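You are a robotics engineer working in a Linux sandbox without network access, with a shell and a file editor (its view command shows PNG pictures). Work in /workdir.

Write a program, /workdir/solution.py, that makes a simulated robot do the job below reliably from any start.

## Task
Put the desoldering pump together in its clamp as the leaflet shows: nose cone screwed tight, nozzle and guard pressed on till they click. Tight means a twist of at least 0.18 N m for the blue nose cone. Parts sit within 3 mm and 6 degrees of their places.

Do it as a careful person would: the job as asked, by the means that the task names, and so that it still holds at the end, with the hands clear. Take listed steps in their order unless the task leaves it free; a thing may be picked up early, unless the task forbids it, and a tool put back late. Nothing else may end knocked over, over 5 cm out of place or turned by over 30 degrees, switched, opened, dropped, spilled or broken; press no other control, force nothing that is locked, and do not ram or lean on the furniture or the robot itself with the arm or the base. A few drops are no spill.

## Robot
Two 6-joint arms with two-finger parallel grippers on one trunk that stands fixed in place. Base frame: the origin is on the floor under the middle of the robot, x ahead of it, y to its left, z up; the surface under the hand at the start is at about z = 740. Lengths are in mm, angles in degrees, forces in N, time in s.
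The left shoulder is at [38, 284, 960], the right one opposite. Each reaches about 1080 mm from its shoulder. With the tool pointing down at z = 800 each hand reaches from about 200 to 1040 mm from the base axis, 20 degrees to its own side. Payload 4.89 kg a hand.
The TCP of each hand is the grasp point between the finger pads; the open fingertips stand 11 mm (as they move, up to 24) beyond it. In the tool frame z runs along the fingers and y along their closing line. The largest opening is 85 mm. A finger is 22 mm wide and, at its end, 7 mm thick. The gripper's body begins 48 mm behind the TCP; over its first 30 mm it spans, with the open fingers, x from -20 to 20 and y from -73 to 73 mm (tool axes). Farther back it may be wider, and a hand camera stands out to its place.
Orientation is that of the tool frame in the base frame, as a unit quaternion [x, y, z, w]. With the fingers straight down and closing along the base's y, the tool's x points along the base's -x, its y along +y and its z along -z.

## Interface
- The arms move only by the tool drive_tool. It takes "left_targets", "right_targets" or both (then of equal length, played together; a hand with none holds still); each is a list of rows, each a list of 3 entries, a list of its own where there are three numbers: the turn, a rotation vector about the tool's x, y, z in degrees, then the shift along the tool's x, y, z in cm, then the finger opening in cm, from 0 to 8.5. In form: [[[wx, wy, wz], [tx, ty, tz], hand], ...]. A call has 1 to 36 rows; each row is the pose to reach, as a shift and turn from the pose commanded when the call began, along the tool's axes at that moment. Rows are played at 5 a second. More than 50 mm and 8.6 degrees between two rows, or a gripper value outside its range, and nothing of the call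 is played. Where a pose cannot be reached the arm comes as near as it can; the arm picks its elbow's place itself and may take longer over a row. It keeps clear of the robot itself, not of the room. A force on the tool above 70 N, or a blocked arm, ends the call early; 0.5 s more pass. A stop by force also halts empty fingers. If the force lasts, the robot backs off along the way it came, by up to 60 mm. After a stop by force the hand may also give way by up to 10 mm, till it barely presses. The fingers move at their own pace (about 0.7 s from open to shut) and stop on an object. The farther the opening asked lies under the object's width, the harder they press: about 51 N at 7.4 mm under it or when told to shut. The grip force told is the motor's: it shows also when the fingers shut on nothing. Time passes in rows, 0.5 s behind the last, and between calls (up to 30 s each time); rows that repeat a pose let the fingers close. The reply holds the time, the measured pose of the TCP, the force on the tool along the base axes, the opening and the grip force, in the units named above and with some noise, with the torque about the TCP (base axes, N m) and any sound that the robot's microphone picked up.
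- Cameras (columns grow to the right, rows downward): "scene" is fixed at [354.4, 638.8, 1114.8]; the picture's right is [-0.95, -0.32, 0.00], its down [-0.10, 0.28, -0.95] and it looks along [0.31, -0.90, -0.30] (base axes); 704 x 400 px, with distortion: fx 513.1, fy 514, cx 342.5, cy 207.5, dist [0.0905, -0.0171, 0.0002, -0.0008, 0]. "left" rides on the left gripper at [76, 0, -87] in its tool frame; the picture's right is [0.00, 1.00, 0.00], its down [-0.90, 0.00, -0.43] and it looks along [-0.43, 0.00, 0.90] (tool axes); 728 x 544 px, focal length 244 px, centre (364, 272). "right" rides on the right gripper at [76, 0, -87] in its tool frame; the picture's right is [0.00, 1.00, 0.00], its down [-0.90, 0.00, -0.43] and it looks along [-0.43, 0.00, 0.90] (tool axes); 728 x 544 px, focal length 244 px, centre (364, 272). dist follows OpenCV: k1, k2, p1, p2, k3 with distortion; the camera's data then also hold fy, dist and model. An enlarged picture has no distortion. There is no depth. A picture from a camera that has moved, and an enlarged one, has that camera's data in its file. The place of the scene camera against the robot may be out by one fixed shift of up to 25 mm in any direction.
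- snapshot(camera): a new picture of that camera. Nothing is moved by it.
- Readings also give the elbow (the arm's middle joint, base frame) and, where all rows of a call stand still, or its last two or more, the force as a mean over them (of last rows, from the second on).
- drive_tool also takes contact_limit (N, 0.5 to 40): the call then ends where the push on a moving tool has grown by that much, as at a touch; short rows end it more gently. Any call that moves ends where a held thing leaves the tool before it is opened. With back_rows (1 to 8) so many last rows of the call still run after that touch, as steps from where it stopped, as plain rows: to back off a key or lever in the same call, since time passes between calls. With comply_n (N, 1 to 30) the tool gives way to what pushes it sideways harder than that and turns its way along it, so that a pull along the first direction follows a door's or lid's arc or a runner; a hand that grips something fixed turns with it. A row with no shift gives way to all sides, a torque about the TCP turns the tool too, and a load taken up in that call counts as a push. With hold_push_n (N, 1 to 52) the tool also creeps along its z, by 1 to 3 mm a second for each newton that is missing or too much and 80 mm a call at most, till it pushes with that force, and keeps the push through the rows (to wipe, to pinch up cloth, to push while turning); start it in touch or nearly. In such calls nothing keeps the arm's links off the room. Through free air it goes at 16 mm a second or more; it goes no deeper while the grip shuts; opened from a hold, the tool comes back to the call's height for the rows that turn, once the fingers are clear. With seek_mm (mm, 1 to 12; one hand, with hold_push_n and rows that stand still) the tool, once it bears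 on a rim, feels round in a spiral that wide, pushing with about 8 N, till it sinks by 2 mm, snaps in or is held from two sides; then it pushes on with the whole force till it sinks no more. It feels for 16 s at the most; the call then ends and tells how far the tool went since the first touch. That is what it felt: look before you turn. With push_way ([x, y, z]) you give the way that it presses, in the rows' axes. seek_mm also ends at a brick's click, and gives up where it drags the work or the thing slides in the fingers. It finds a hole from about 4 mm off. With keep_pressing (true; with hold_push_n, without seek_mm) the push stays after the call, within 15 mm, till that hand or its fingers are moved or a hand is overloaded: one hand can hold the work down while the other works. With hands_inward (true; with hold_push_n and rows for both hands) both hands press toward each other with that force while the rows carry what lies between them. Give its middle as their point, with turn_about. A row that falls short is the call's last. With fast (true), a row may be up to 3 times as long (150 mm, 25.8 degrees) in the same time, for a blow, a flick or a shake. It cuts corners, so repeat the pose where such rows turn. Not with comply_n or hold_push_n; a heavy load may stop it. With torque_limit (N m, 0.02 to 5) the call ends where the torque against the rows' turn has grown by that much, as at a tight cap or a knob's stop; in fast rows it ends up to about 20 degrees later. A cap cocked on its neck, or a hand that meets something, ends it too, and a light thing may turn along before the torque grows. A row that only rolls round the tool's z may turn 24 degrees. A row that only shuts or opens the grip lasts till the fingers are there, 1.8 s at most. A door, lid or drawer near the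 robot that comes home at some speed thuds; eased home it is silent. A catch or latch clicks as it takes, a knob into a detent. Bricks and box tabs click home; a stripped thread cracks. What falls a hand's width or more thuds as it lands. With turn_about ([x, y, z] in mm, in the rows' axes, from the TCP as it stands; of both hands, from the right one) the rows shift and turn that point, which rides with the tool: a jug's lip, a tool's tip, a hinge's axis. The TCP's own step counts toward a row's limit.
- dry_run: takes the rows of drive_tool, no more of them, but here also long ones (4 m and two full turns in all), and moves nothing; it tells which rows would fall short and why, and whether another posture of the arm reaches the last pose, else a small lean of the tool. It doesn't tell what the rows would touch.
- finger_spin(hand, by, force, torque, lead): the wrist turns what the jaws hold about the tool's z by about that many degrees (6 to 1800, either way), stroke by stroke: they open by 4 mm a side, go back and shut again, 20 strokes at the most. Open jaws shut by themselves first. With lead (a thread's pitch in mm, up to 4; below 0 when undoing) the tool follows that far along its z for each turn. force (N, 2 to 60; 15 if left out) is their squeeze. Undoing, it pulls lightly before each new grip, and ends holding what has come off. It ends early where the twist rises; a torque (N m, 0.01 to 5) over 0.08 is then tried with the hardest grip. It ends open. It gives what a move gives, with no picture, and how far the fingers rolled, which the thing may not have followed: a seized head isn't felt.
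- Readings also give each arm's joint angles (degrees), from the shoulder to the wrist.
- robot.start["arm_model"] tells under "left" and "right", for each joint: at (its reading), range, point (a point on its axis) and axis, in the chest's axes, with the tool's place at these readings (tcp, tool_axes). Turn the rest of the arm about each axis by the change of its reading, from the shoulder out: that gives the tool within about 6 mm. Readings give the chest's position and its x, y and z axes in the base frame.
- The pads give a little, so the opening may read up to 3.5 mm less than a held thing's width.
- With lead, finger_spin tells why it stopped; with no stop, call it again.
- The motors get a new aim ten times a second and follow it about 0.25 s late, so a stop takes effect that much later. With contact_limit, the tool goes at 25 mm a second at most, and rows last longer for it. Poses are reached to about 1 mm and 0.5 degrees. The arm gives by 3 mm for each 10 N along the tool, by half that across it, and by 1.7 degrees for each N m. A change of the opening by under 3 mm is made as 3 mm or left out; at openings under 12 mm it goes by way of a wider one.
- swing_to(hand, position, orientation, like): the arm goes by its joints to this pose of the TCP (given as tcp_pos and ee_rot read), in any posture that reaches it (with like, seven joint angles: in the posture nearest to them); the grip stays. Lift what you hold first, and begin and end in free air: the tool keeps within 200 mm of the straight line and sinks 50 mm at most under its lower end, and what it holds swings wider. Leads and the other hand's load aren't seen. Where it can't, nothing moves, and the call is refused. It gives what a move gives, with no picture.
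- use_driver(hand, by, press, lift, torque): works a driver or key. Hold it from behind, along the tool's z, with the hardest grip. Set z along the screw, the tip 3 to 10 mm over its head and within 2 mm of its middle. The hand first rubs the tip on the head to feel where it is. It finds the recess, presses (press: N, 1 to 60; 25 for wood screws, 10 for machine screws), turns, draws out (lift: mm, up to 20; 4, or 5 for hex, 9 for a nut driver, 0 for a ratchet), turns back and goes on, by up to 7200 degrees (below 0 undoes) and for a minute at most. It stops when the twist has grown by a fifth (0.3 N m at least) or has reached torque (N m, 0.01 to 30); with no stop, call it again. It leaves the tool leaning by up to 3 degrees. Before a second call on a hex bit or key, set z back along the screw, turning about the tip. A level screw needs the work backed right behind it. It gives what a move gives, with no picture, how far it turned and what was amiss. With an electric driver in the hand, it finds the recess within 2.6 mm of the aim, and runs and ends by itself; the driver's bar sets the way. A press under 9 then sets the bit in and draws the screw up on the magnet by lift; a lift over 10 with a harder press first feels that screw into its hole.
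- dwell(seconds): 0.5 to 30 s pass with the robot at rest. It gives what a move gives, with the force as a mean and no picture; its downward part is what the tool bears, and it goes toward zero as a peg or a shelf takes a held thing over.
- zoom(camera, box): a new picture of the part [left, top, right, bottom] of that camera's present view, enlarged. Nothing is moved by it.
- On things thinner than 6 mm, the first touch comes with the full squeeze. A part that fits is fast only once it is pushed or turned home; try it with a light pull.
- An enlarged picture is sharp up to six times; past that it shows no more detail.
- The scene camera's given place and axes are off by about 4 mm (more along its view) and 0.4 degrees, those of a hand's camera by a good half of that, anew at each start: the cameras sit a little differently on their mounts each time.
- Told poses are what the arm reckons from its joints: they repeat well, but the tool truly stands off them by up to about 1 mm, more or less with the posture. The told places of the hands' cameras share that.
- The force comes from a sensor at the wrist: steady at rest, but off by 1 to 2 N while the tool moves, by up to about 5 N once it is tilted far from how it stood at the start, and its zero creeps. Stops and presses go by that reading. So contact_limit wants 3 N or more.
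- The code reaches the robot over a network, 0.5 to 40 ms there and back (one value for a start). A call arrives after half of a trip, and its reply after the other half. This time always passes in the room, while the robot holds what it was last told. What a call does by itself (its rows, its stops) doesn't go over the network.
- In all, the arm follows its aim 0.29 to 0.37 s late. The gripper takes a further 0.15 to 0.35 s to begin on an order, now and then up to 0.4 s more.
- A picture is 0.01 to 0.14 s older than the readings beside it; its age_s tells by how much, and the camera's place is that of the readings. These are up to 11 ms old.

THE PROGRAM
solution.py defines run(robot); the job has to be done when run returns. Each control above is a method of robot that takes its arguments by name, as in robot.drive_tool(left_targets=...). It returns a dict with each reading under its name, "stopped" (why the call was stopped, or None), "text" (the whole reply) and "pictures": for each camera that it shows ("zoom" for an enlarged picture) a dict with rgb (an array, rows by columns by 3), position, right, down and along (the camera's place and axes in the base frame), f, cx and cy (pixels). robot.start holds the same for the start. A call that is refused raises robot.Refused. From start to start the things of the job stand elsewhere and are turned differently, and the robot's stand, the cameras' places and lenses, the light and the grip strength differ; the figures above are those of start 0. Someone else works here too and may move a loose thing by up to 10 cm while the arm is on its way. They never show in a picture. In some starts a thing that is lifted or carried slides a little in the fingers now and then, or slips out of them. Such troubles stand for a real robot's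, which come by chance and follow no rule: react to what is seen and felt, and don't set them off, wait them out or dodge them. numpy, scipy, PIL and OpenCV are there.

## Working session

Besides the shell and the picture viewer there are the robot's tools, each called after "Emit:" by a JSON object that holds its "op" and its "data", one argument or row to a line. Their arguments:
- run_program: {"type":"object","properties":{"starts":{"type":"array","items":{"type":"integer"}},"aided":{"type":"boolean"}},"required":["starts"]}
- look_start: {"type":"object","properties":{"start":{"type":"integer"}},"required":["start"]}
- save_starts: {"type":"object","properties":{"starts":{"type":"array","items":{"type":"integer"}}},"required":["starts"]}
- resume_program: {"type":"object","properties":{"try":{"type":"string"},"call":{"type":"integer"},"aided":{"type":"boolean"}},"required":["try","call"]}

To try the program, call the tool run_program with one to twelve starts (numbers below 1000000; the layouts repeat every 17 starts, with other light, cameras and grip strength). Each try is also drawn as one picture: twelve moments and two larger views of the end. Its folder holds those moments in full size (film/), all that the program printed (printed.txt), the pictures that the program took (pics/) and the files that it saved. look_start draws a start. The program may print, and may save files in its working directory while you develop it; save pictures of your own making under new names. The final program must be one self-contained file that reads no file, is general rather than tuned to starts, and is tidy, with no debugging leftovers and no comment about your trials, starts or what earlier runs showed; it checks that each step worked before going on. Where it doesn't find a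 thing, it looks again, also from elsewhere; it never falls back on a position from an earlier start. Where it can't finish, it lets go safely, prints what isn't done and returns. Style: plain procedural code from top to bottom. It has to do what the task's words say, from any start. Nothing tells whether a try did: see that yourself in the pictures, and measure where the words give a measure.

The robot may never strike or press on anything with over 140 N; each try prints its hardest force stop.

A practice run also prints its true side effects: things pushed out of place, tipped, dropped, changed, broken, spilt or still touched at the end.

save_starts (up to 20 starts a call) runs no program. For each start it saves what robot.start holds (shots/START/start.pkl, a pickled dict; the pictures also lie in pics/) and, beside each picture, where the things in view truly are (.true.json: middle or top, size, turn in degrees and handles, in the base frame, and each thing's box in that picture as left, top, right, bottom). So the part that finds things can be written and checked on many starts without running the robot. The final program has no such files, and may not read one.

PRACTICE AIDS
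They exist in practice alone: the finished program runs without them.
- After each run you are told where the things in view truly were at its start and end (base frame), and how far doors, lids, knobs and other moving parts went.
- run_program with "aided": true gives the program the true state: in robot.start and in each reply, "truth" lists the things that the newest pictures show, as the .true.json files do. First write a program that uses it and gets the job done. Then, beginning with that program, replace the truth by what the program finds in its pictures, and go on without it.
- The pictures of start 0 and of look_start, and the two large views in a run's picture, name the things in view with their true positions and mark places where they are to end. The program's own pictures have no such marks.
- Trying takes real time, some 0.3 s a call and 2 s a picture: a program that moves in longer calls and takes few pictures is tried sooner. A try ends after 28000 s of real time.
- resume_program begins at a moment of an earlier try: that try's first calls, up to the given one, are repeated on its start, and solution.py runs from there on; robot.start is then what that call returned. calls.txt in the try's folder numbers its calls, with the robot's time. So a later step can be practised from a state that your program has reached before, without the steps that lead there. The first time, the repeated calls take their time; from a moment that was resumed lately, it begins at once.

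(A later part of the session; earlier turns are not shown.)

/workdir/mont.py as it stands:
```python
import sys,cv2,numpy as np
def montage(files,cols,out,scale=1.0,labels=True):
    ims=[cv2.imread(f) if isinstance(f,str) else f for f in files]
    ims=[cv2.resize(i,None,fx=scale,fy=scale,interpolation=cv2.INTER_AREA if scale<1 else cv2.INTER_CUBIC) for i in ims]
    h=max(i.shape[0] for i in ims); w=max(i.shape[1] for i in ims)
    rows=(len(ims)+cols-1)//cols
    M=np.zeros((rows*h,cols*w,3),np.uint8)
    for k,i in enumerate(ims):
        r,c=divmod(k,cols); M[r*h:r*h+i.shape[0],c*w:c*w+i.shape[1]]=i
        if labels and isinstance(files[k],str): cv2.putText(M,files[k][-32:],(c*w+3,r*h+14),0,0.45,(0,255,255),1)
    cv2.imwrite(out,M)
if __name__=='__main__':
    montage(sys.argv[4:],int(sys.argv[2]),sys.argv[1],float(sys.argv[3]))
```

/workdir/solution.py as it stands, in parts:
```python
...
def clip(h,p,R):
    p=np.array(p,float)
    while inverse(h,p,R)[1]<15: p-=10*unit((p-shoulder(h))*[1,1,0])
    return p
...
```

Emit:
{"op": "run_program", "data": {
  "starts": [43,44,45,46,47,48,49,50],
  "aided": true
}}

```text
start 43: the program ran to its end; ended at 92 s after 70 calls; force stops 0; side effects: none; picture: runs/016_start43/film.png
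truly, at the start (base frame, mm): clamped pump barrel middle [626.0, 98.0, 813.0], turned -147.0 degrees; long steel spring middle [649.0, 333.0, 796.0], turned -84.0 degrees; orange piston middle [694.0, 187.0, 752.0], turned -160.0 degrees; black piston seal middle [587.0, 326.0, 762.0], turned -84.0 degrees; red fibre gasket middle [595.0, 256.0, 760.0], turned -84.0 degrees; blue nose cone middle [679.0, -108.0, 772.0], turned 110.0 degrees; white nozzle middle [667.0, -57.0, 756.0], turned 13.0 degrees; yellow nozzle guard middle [672.0, -19.0, 759.0], turned -164.0 degrees; nozzle rest middle [679.0, -62.0, 751.0], turned -83.0 degrees; piston rest middle [623.0, 295.0, 755.0], turned -84.0 degrees; blue work t-shirt middle [722.0, 535.0, 783.0], its own corners (two of the hem, then the upper outer ends) [[847.0, 482.0, 742.0], [728.0, 538.0, 741.0], [737.0, 669.0, 741.0], [744.0, 425.0, 741.0]], the middle of its top edge [602.0, 554.0, 743.0], 14% lying open; desoldering pump leaflet middle [891.0, 130.0, 873.0], turned -83.0 degrees
truly, at the end (base frame, mm): clamped pump barrel middle [626.0, 98.0, 813.0], turned -147.0 degrees; long steel spring middle [649.0, 333.0, 796.0], turned -84.0 degrees; orange piston middle [694.0, 187.0, 752.0], turned -160.0 degrees; black piston seal middle [587.0, 326.0, 762.0], turned -84.0 degrees; red fibre gasket middle [595.0, 256.0, 760.0], turned -84.0 degrees; blue nose cone middle [679.0, -108.0, 772.0], turned 110.0 degrees; white nozzle middle [667.0, -57.0, 756.0], turned 13.0 degrees; yellow nozzle guard middle [672.0, -19.0, 759.0], turned -164.0 degrees; piston rest middle [623.0, 295.0, 755.0], turned -84.0 degrees; blue work t-shirt middle [722.0, 535.0, 783.0], its own corners (two of the hem, then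 the upper outer ends) [[847.0, 482.0, 742.0], [728.0, 538.0, 741.0], [737.0, 669.0, 741.0], [744.0, 425.0, 741.0]], the middle of its top edge [602.0, 554.0, 743.0], 14% lying open

start 44: the program ran to its end; ended at 92 s after 70 calls; force stops 0; side effects: none; picture: runs/016_start44/film.png
truly, at the start (base frame, mm): clamped pump barrel middle [730.0, -19.0, 813.0], turned 78.0 degrees; long steel spring middle [767.0, 182.0, 796.0], turned -93.0 degrees; orange piston middle [763.0, 112.0, 775.0], turned -93.0 degrees; black piston seal middle [705.0, 185.0, 762.0], turned -93.0 degrees; red fibre gasket middle [701.0, 115.0, 760.0], turned -93.0 degrees; blue nose cone middle [738.0, -235.0, 772.0], turned -114.0 degrees; white nozzle middle [716.0, -176.0, 756.0], turned 22.0 degrees; yellow nozzle guard middle [671.0, -201.0, 759.0], turned 36.0 degrees; piston rest middle [735.0, 148.0, 755.0], turned -93.0 degrees; blue work t-shirt middle [865.0, 369.0, 783.0], its own corners (two of the hem, then the upper outer ends) [[979.0, 295.0, 742.0], [871.0, 371.0, 741.0], [903.0, 498.0, 741.0], [868.0, 257.0, 741.0]], the middle of its top edge [750.0, 408.0, 743.0], 14% lying open; nozzle rest middle [713.0, -224.0, 751.0], turned -114.0 degrees
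truly, at the end (base frame, mm): clamped pump barrel middle [730.0, -19.0, 813.0], turned 78.0 degrees; long steel spring middle [767.0, 182.0, 796.0], turned -93.0 degrees; orange piston middle [763.0, 112.0, 775.0], turned -93.0 degrees; black piston seal middle [705.0, 185.0, 762.0], turned -93.0 degrees; red fibre gasket middle [701.0, 115.0, 760.0], turned -93.0 degrees; blue nose cone middle [738.0, -235.0, 772.0], turned -114.0 degrees; white nozzle middle [716.0, -176.0, 756.0], turned 22.0 degrees; yellow nozzle guard middle [671.0, -201.0, 759.0], turned 36.0 degrees; nozzle rest middle [713.0, -224.0, 751.0], turned -114.0 degrees; blue work t-shirt middle [865.0, 369.0, 783.0], its own corners (two of the hem, then the upper outer ends) [[979.0, 295.0, 742.0], [871.0, 371.0, 741.0], [903.0, 498.0, 741.0], [868.0, 257.0, 741.0]], the middle of its top edge [750.0, 408.0, 743.0], 14% lying open; piston rest middle [735.0, 148.0, 755.0], turned -93.0 degrees

start 45: the program ran to its end; ended at 91 s after 70 calls; force stops 0; side effects: none; picture: runs/016_start45/film.png
truly, at the start (base frame, mm): clamped pump barrel middle [817.0, -31.0, 813.0], turned -17.0 degrees; long steel spring middle [826.0, 207.0, 796.0], turned -85.0 degrees; orange piston middle [832.0, 137.0, 775.0], turned -85.0 degrees; black piston seal middle [764.0, 202.0, 762.0], turned -85.0 degrees; red fibre gasket middle [770.0, 132.0, 760.0], turned -85.0 degrees; blue nose cone middle [887.0, -142.0, 772.0], turned -93.0 degrees; white nozzle middle [850.0, -174.0, 756.0], turned 122.0 degrees; yellow nozzle guard middle [810.0, -234.0, 759.0], turned 1.0 degrees; nozzle rest middle [852.0, -200.0, 751.0], turned -80.0 degrees; piston rest middle [799.0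, 170.0, 755.0], turned -85.0 degrees
truly, at the end (base frame, mm): clamped pump barrel middle [817.0, -31.0, 813.0], turned -17.0 degrees; long steel spring middle [826.0, 207.0, 796.0], turned -85.0 degrees; orange piston middle [832.0, 137.0, 775.0], turned -85.0 degrees; black piston seal middle [764.0, 202.0, 762.0], turned -85.0 degrees; red fibre gasket middle [770.0, 132.0, 760.0], turned -85.0 degrees; blue nose cone middle [887.0, -142.0, 772.0], turned -93.0 degrees; white nozzle middle [850.0, -174.0, 756.0], turned 122.0 degrees; yellow nozzle guard middle [810.0, -234.0, 759.0], turned 1.0 degrees; blue work t-shirt middle [876.0, 401.0, 783.0], its own corners (two of the hem, then the upper outer ends) [[1004.0, 355.0, 742.0], [882.0, 404.0, 741.0], [884.0, 535.0, 741.0], [905.0, 292.0, 741.0]], the middle of its top edge [755.0, 413.0, 743.0], 14% lying open

start 46: the program ran to its end; ended at 91 s after 70 calls; force stops 0; side effects: none; picture: runs/016_start46/film.png
truly, at the start (base frame, mm): clamped pump barrel middle [641.0, -72.0, 813.0], turned -155.0 degrees; long steel spring middle [743.0, 152.0, 796.0], turned -101.0 degrees; orange piston middle [730.0, 83.0, 775.0], turned -101.0 degrees; black piston seal middle [682.0, 164.0, 762.0], turned -101.0 degrees; red fibre gasket middle [669.0, 95.0, 760.0], turned -101.0 degrees; blue nose cone middle [656.0, -238.0, 772.0], turned 10.0 degrees; white nozzle middle [612.0, -235.0, 756.0], turned 49.0 degrees; yellow nozzle guard middle [661.0, -287.0, 759.0], turned 124.0 degrees; nozzle rest middle [629.0, -247.0, 751.0], turned -94.0 degrees; piston rest middle [707.0, 123.0, 755.0], turned -101.0 degrees
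truly, at the end (base frame, mm): clamped pump barrel middle [641.0, -72.0, 813.0], turned -155.0 degrees; long steel spring middle [743.0, 152.0, 796.0], turned -101.0 degrees; orange piston middle [730.0, 83.0, 775.0], turned -101.0 degrees; black piston seal middle [682.0, 164.0, 762.0], turned -101.0 degrees; red fibre gasket middle [669.0, 95.0, 760.0], turned -101.0 degrees; blue nose cone middle [656.0, -238.0, 772.0], turned 10.0 degrees; white nozzle middle [612.0, -235.0, 756.0], turned 49.0 degrees; yellow nozzle guard middle [661.0, -287.0, 759.0], turned 124.0 degrees; nozzle rest middle [629.0, -247.0, 751.0], turned -94.0 degrees; blue work t-shirt middle [865.0, 311.0, 783.0], its own corners (two of the hem, then the upper outer ends) [[970.0, 224.0, 742.0], [872.0, 311.0, 741.0], [918.0, 434.0, 741.0], [855.0, 199.0, 741.0]], the middle of its top edge [756.0, 363.0, 743.0], 14% lying open; piston rest middle [707.0, 123.0, 755.0], turned -101.0 degrees

start 47: the program ran to its end; ended at 92 s after 70 calls; force stops 0; side effects: none; picture: runs/016_start47/film.png
truly, at the start (base frame, mm): clamped pump barrel middle [846.0, -21.0, 813.0], turned 42.0 degrees; long steel spring middle [917.0, 200.0, 796.0], turned -95.0 degrees; orange piston middle [922.0, 162.0, 773.0], turned -11.0 degrees; black piston seal middle [855.0, 205.0, 762.0], turned -95.0 degrees; red fibre gasket middle [849.0, 135.0, 760.0], turned -95.0 degrees; blue nose cone middle [914.0, -179.0, 772.0], turned -165.0 degrees; white nozzle middle [835.0, -164.0, 756.0], turned -58.0 degrees; yellow nozzle guard middle [827.0, -221.0, 759.0], turned -8.0 degrees; nozzle rest middle [873.0, -217.0, 751.0], turned -91.0 degrees; piston rest middle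 [884.0, 167.0, 755.0], turned -95.0 degrees
truly, at the end (base frame, mm): clamped pump barrel middle [846.0, -21.0, 813.0], turned 42.0 degrees; long steel spring middle [917.0, 200.0, 796.0], turned -95.0 degrees; orange piston middle [922.0, 162.0, 773.0], turned -11.0 degrees; black piston seal middle [855.0, 205.0, 762.0], turned -95.0 degrees; red fibre gasket middle [849.0, 135.0, 760.0], turned -95.0 degrees; blue nose cone middle [914.0, -179.0, 772.0], turned -165.0 degrees; white nozzle middle [835.0, -164.0, 756.0], turned -58.0 degrees; yellow nozzle guard middle [827.0, -221.0, 759.0], turned -8.0 degrees

start 48: the program ran to its end; ended at 94 s after 70 calls; force stops 0; side effects: none; picture: runs/016_start48/film.png
truly, at the start (base frame, mm): clamped pump barrel middle [801.0, -18.0, 813.0], turned -155.0 degrees; long steel spring middle [809.0, 188.0, 796.0], turned -79.0 degrees; orange piston middle [857.0, 35.0, 752.0], turned 24.0 degrees; black piston seal middle [748.0, 176.0, 762.0], turned -79.0 degrees; red fibre gasket middle [762.0, 108.0, 760.0], turned -79.0 degrees; blue nose cone middle [877.0, -222.0, 772.0], turned -110.0 degrees; white nozzle middle [836.0, -130.0, 756.0], turned 15.0 degrees; yellow nozzle guard middle [826.0, -192.0, 759.0], turned -127.0 degrees; piston rest middle [786.0, 148.0, 755.0], turned -79.0 degrees; nozzle rest middle [860.0, -189.0, 751.0], turned -88.0 degrees
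truly, at the end (base frame, mm): clamped pump barrel middle [801.0, -18.0, 813.0], turned -155.0 degrees; long steel spring middle [809.0, 188.0, 796.0], turned -79.0 degrees; orange piston middle [857.0, 35.0, 752.0], turned 24.0 degrees; black piston seal middle [748.0, 176.0, 762.0], turned -79.0 degrees; red fibre gasket middle [762.0, 108.0, 760.0], turned -79.0 degrees; blue nose cone middle [877.0, -222.0, 772.0], turned -110.0 degrees; white nozzle middle [836.0, -130.0, 756.0], turned 15.0 degrees; yellow nozzle guard middle [826.0, -192.0, 759.0], turned -127.0 degrees; blue work t-shirt middle [857.0, 396.0, 783.0], its own corners (two of the hem, then the upper outer ends) [[988.0, 360.0, 742.0], [863.0, 399.0, 741.0], [855.0, 531.0, 741.0], [894.0, 290.0, 741.0]], the middle of its top edge [736.0, 399.0, 743.0], 14% lying open

start 49: the program ran to its end; ended at 91 s after 70 calls; force stops 0; side effects: none; picture: runs/016_start49/film.png
truly, at the start (base frame, mm): clamped pump barrel middle [764.0, -19.0, 813.0], turned 25.0 degrees; long steel spring middle [745.0, 230.0, 796.0], turned -81.0 degrees; orange piston middle [756.0, 161.0, 775.0], turned -81.0 degrees; black piston seal middle [684.0, 220.0, 762.0], turned -81.0 degrees; red fibre gasket middle [695.0, 151.0, 760.0], turned -81.0 degrees; blue nose cone middle [827.0, -225.0, 772.0], turned -59.0 degrees; white nozzle middle [757.0, -160.0, 769.0], turned -73.0 degrees; yellow nozzle guard middle [778.0, -227.0, 763.0], turned -73.0 degrees; nozzle rest middle [798.0, -184.0, 751.0], turned -73.0 degrees; piston rest middle [721.0, 191.0, 755.0], turned -81.0 degrees
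truly, at the end (base frame, mm): clamped pump barrel middle [764.0, -19.0, 813.0], turned 25.0 degrees; long steel spring middle [745.0, 230.0, 796.0], turned -81.0 degrees; orange piston middle [756.0, 161.0, 775.0], turned -81.0 degrees; black piston seal middle [684.0, 220.0, 762.0], turned -81.0 degrees; red fibre gasket middle [695.0, 151.0, 760.0], turned -81.0 degrees; blue nose cone middle [827.0, -225.0, 772.0], turned -59.0 degrees; white nozzle middle [757.0, -160.0, 769.0], turned -73.0 degrees; yellow nozzle guard middle [778.0, -227.0, 763.0], turned -73.0 degrees; blue work t-shirt middle [824.0, 421.0, 783.0], its own corners (two of the hem, then the upper outer ends) [[950.0, 371.0, 742.0], [830.0, 424.0, 741.0], [836.0, 555.0, 741.0], [849.0, 312.0, 741.0]], the middle of its top edge [704.0, 437.0, 743.0], 14% lying open; piston rest middle [721.0, 191.0, 755.0], turned -81.0 degrees

start 50: the program ran to its end; ended at 92 s after 70 calls; force stops 0; side effects: none; picture: runs/016_start50/film.png
truly, at the start (base frame, mm): clamped pump barrel middle [694.0, -140.0, 813.0], turned 2.0 degrees; long steel spring middle [833.0, 88.0, 796.0], turned -101.0 degrees; orange piston middle [820.0, 19.0, 775.0], turned -101.0 degrees; black piston seal middle [773.0, 100.0, 762.0], turned -101.0 degrees; red fibre gasket middle [759.0, 32.0, 760.0], turned -101.0 degrees; blue nose cone middle [725.0, -250.0, 772.0], turned -137.0 degrees; white nozzle middle [672.0, -338.0, 756.0], turned 16.0 degrees; yellow nozzle guard middle [669.0, -294.0, 759.0], turned -23.0 degrees; nozzle rest middle [706.0, -298.0, 751.0], turned -101.0 degrees; piston rest middle [797.0, 60.0, 755.0], turned -101.0 degrees; desoldering pump leaflet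 middle [951.0, -206.0, 873.0], turned -95.0 degrees
truly, at the end (base frame, mm): clamped pump barrel middle [694.0, -140.0, 813.0], turned 2.0 degrees; long steel spring middle [833.0, 88.0, 796.0], turned -101.0 degrees; orange piston middle [820.0, 19.0, 775.0], turned -101.0 degrees; black piston seal middle [773.0, 100.0, 762.0], turned -101.0 degrees; red fibre gasket middle [759.0, 32.0, 760.0], turned -101.0 degrees; blue nose cone middle [725.0, -250.0, 772.0], turned -137.0 degrees; white nozzle middle [672.0, -338.0, 756.0], turned 16.0 degrees; yellow nozzle guard middle [669.0, -294.0, 759.0], turned -23.0 degrees; nozzle rest middle [706.0, -298.0, 751.0], turned -101.0 degrees
```

```bash
cd /workdir && cat > data.py <<'E'
import pickle,glob,numpy as np
def load(s):
    d=glob.glob(f'runs/01[56]_start{s}')[0]
    return pickle.load(open(d+'/pics.pkl','rb'))
E
python - <<'E'
import sys; sys.path.insert(0,'/workdir')
import os; os.chdir('/workdir')
from data import *
from mont import montage
import cv2
ims=[]
for s in range(34,51):
    P=load(s)
    out=[]
    for p in P:
        if p['tag']=='tile':
            f=p['rgb'].reshape(-1,3).astype(float); g=f.sum(1)
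            warm=(f[:,0]>f[:,2])&(g>np.percentile(g,50))
            t=np.median(f[warm],0); out.append(t)
            if s in (34,40,45,47,48,50): ims.append(np.clip(p['rgb']*[210,185,150]/t,0,255).astype(np.uint8)[:,:,::-1])
    print(s,out)
montage(ims,4,'v/a.png',0.6)
E
```

```text
34 [array([187., 168., 147.]), array([179., 170., 151.])]
35 [array([194., 173., 146.]), array([139., 116.,  89.])]
36 [array([205., 192., 164.]), array([178., 153., 124.])]
37 [array([233., 209., 183.]), array([187., 160., 127.])]
38 [array([176., 166., 145.]), array([168., 154., 129.])]
39 [array([153., 136., 112.]), array([162., 143., 115.])]
40 [array([158., 141., 117.]), array([176., 153., 125.])]
41 [array([185., 163., 144.]), array([159., 145., 126.])]
42 [array([205., 192., 171.]), array([168., 154., 131.])]
43 [array([202., 187., 163.]), array([195., 171., 139.])]
44 [array([190., 175., 148.]), array([179., 155., 119.])]
45 [array([192., 176., 151.]), array([176., 162., 136.])]
46 [array([228., 198., 167.]), array([139., 123., 102.])]
47 [array([171., 150., 121.]), array([167., 147., 117.])]
48 [array([231., 205., 163.]), array([212., 188., 153.])]
49 [array([204., 173., 148.]), array([211., 182., 148.])]
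50 [array([229., 199., 162.]), array([203., 173., 138.])]
```

View /workdir/v/a.png

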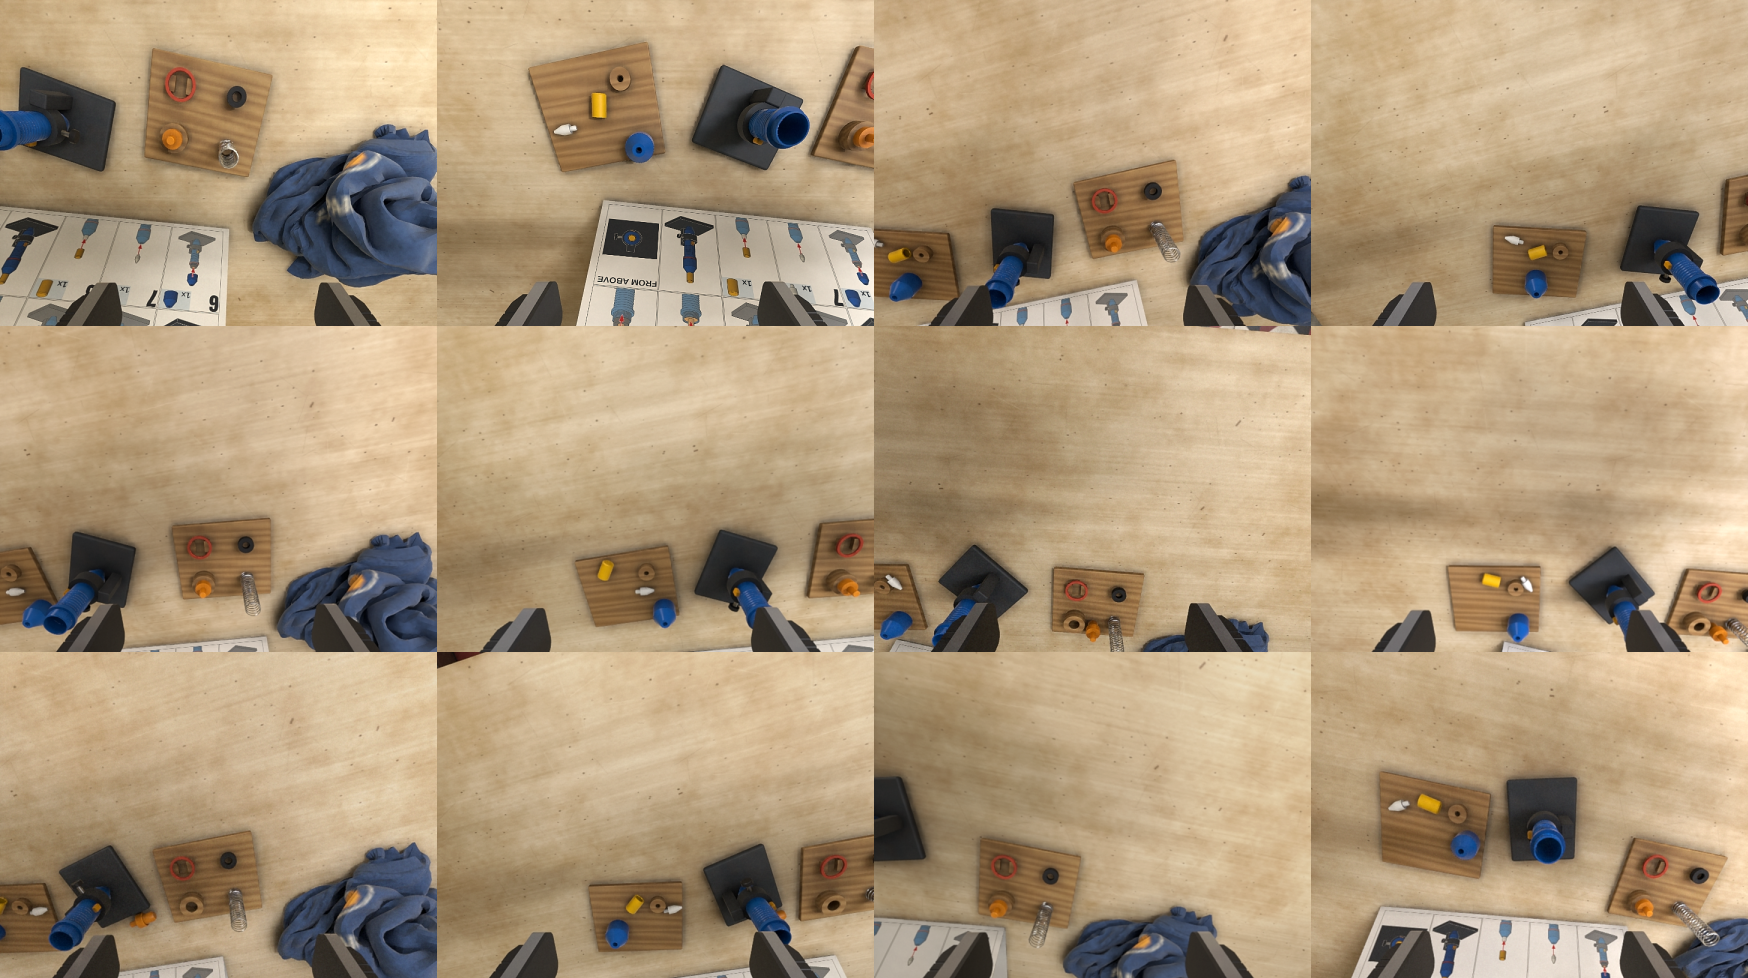

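```bash
cd /workdir && python - <<'E'
from data import *
from mont import montage
import cv2
ims=[]
for s in (42,47,48):
    P=load(s); G={}
    for p in P:
        if p['tag']=='tile':
            f=p['rgb'].reshape(-1,3).astype(float); g=f.sum(1)
            G[p['hand']]=np.median(f[(f[:,0]>f[:,2])&(g>np.percentile(g,50))],0)
    for p in P:
        if p['tag'] in('spring','orange','seal','gasket','cone','white','guard','watch'):
            ims.append(np.clip(p['rgb'][:,92:636]*[210,185,150]/G[p['hand']],0,255).astype(np.uint8)[:,:,::-1])
montage(ims,8,'v/a.png',0.42)
E
```

```text
(no output)
```

View /workdir/v/a.png

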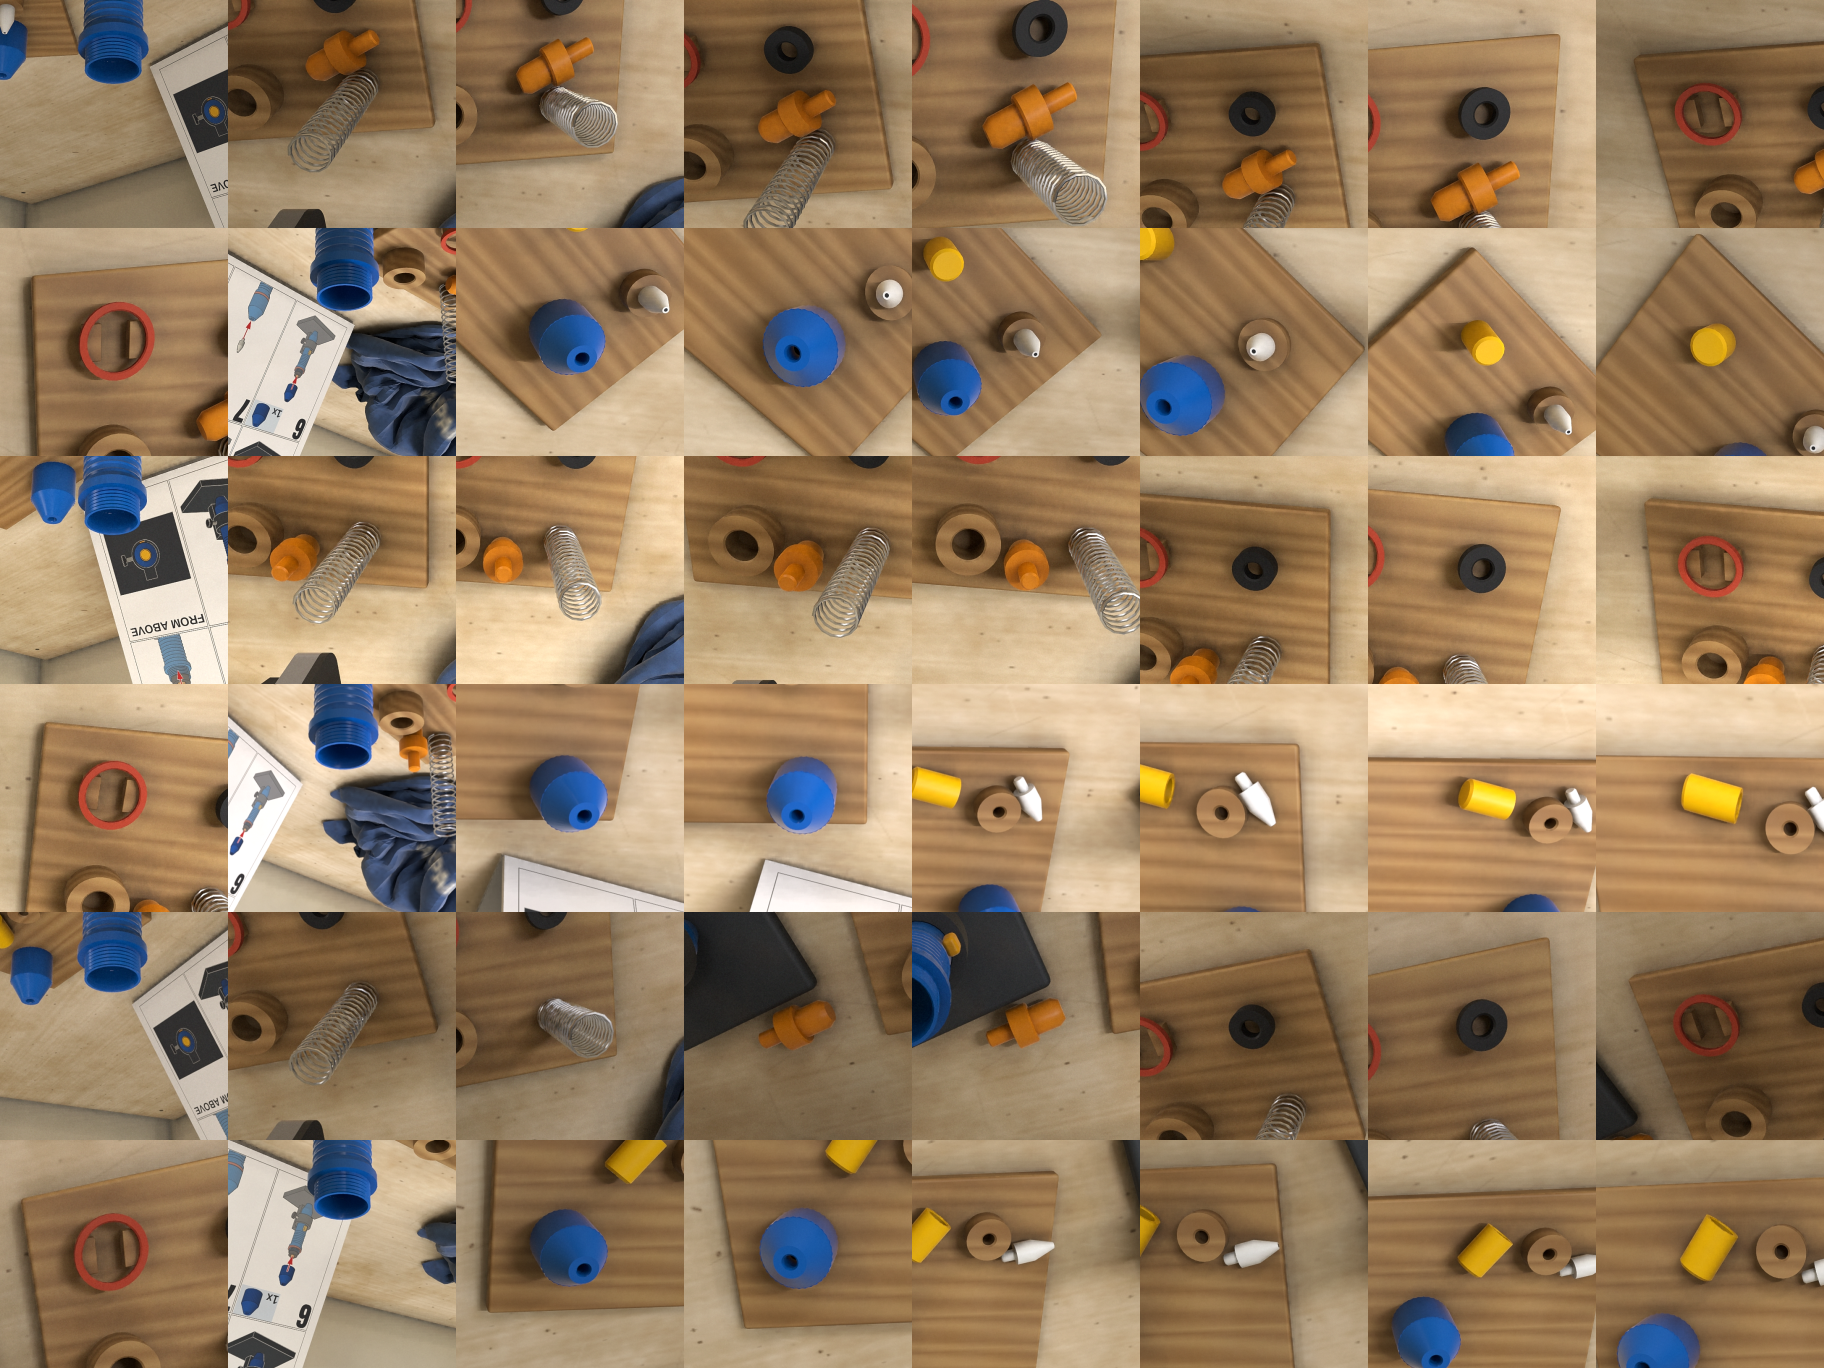

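```bash
cd /workdir && python - <<'E'
from data import *
import cv2
H=np.zeros((3,700,700)); C=np.zeros((3,700,700,3))
for s in range(34,51):
    P=load(s); G={}
    for p in P:
        if p['tag']=='tile':
            f=p['rgb'].reshape(-1,3).astype(float); g=f.sum(1)
            G[p['hand']]=np.median(f[(f[:,0]>f[:,2])&(g>np.percentile(g,50))],0)
    for p in P:
        if p['tag'] in('full',): continue
        im=cv2.GaussianBlur(p['rgb'].astype(np.float32),(0,0),1.2)[::2,::2].reshape(-1,3)/G[p['hand']]
        tot=im.sum(1)+0.06
        a=(im[:,0]-im[:,1])/tot; b=(im[:,2]-im[:,1])/tot; l=np.log(tot/3)
        for k,(x,y) in enumerate(((a*600+300,350-b*600),(b*600+350,100-l*200),((a*3000+350),350-b*3000))):
            ok=(x>=0)&(x<700)&(y>=0)&(y<700); x=x[ok].astype(int); y=y[ok].astype(int)
            np.add.at(H[k],(y,x),1); np.add.at(C[k],(y,x),im[ok]*[210,185,150])
out=[]
for k in range(3):
    im=(C[k]/np.maximum(H[k],1)[...,None]); w=np.clip(np.log10(H[k]+1)/3,0,1)[...,None]**2
    im=np.clip(im*w+(1-w)*np.array([200,255,200]),0,255).astype(np.uint8)[:,:,::-1].copy()
    for i in range(0,700,60):
        x0,y0=((300,350),(350,100),(350,350))[k]
        cv2.line(im,(i+x0%60,0),(i+x0%60,700),(120,120,120),1); cv2.line(im,(0,i+y0%60),(700,i+y0%60),(120,120,120),1)
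    cv2.circle(im,(x0,y0),4,(255,0,255),-1); out.append(im)
cv2.imwrite('v/a.png',np.hstack(out))
E
```

```text
(no output)
```

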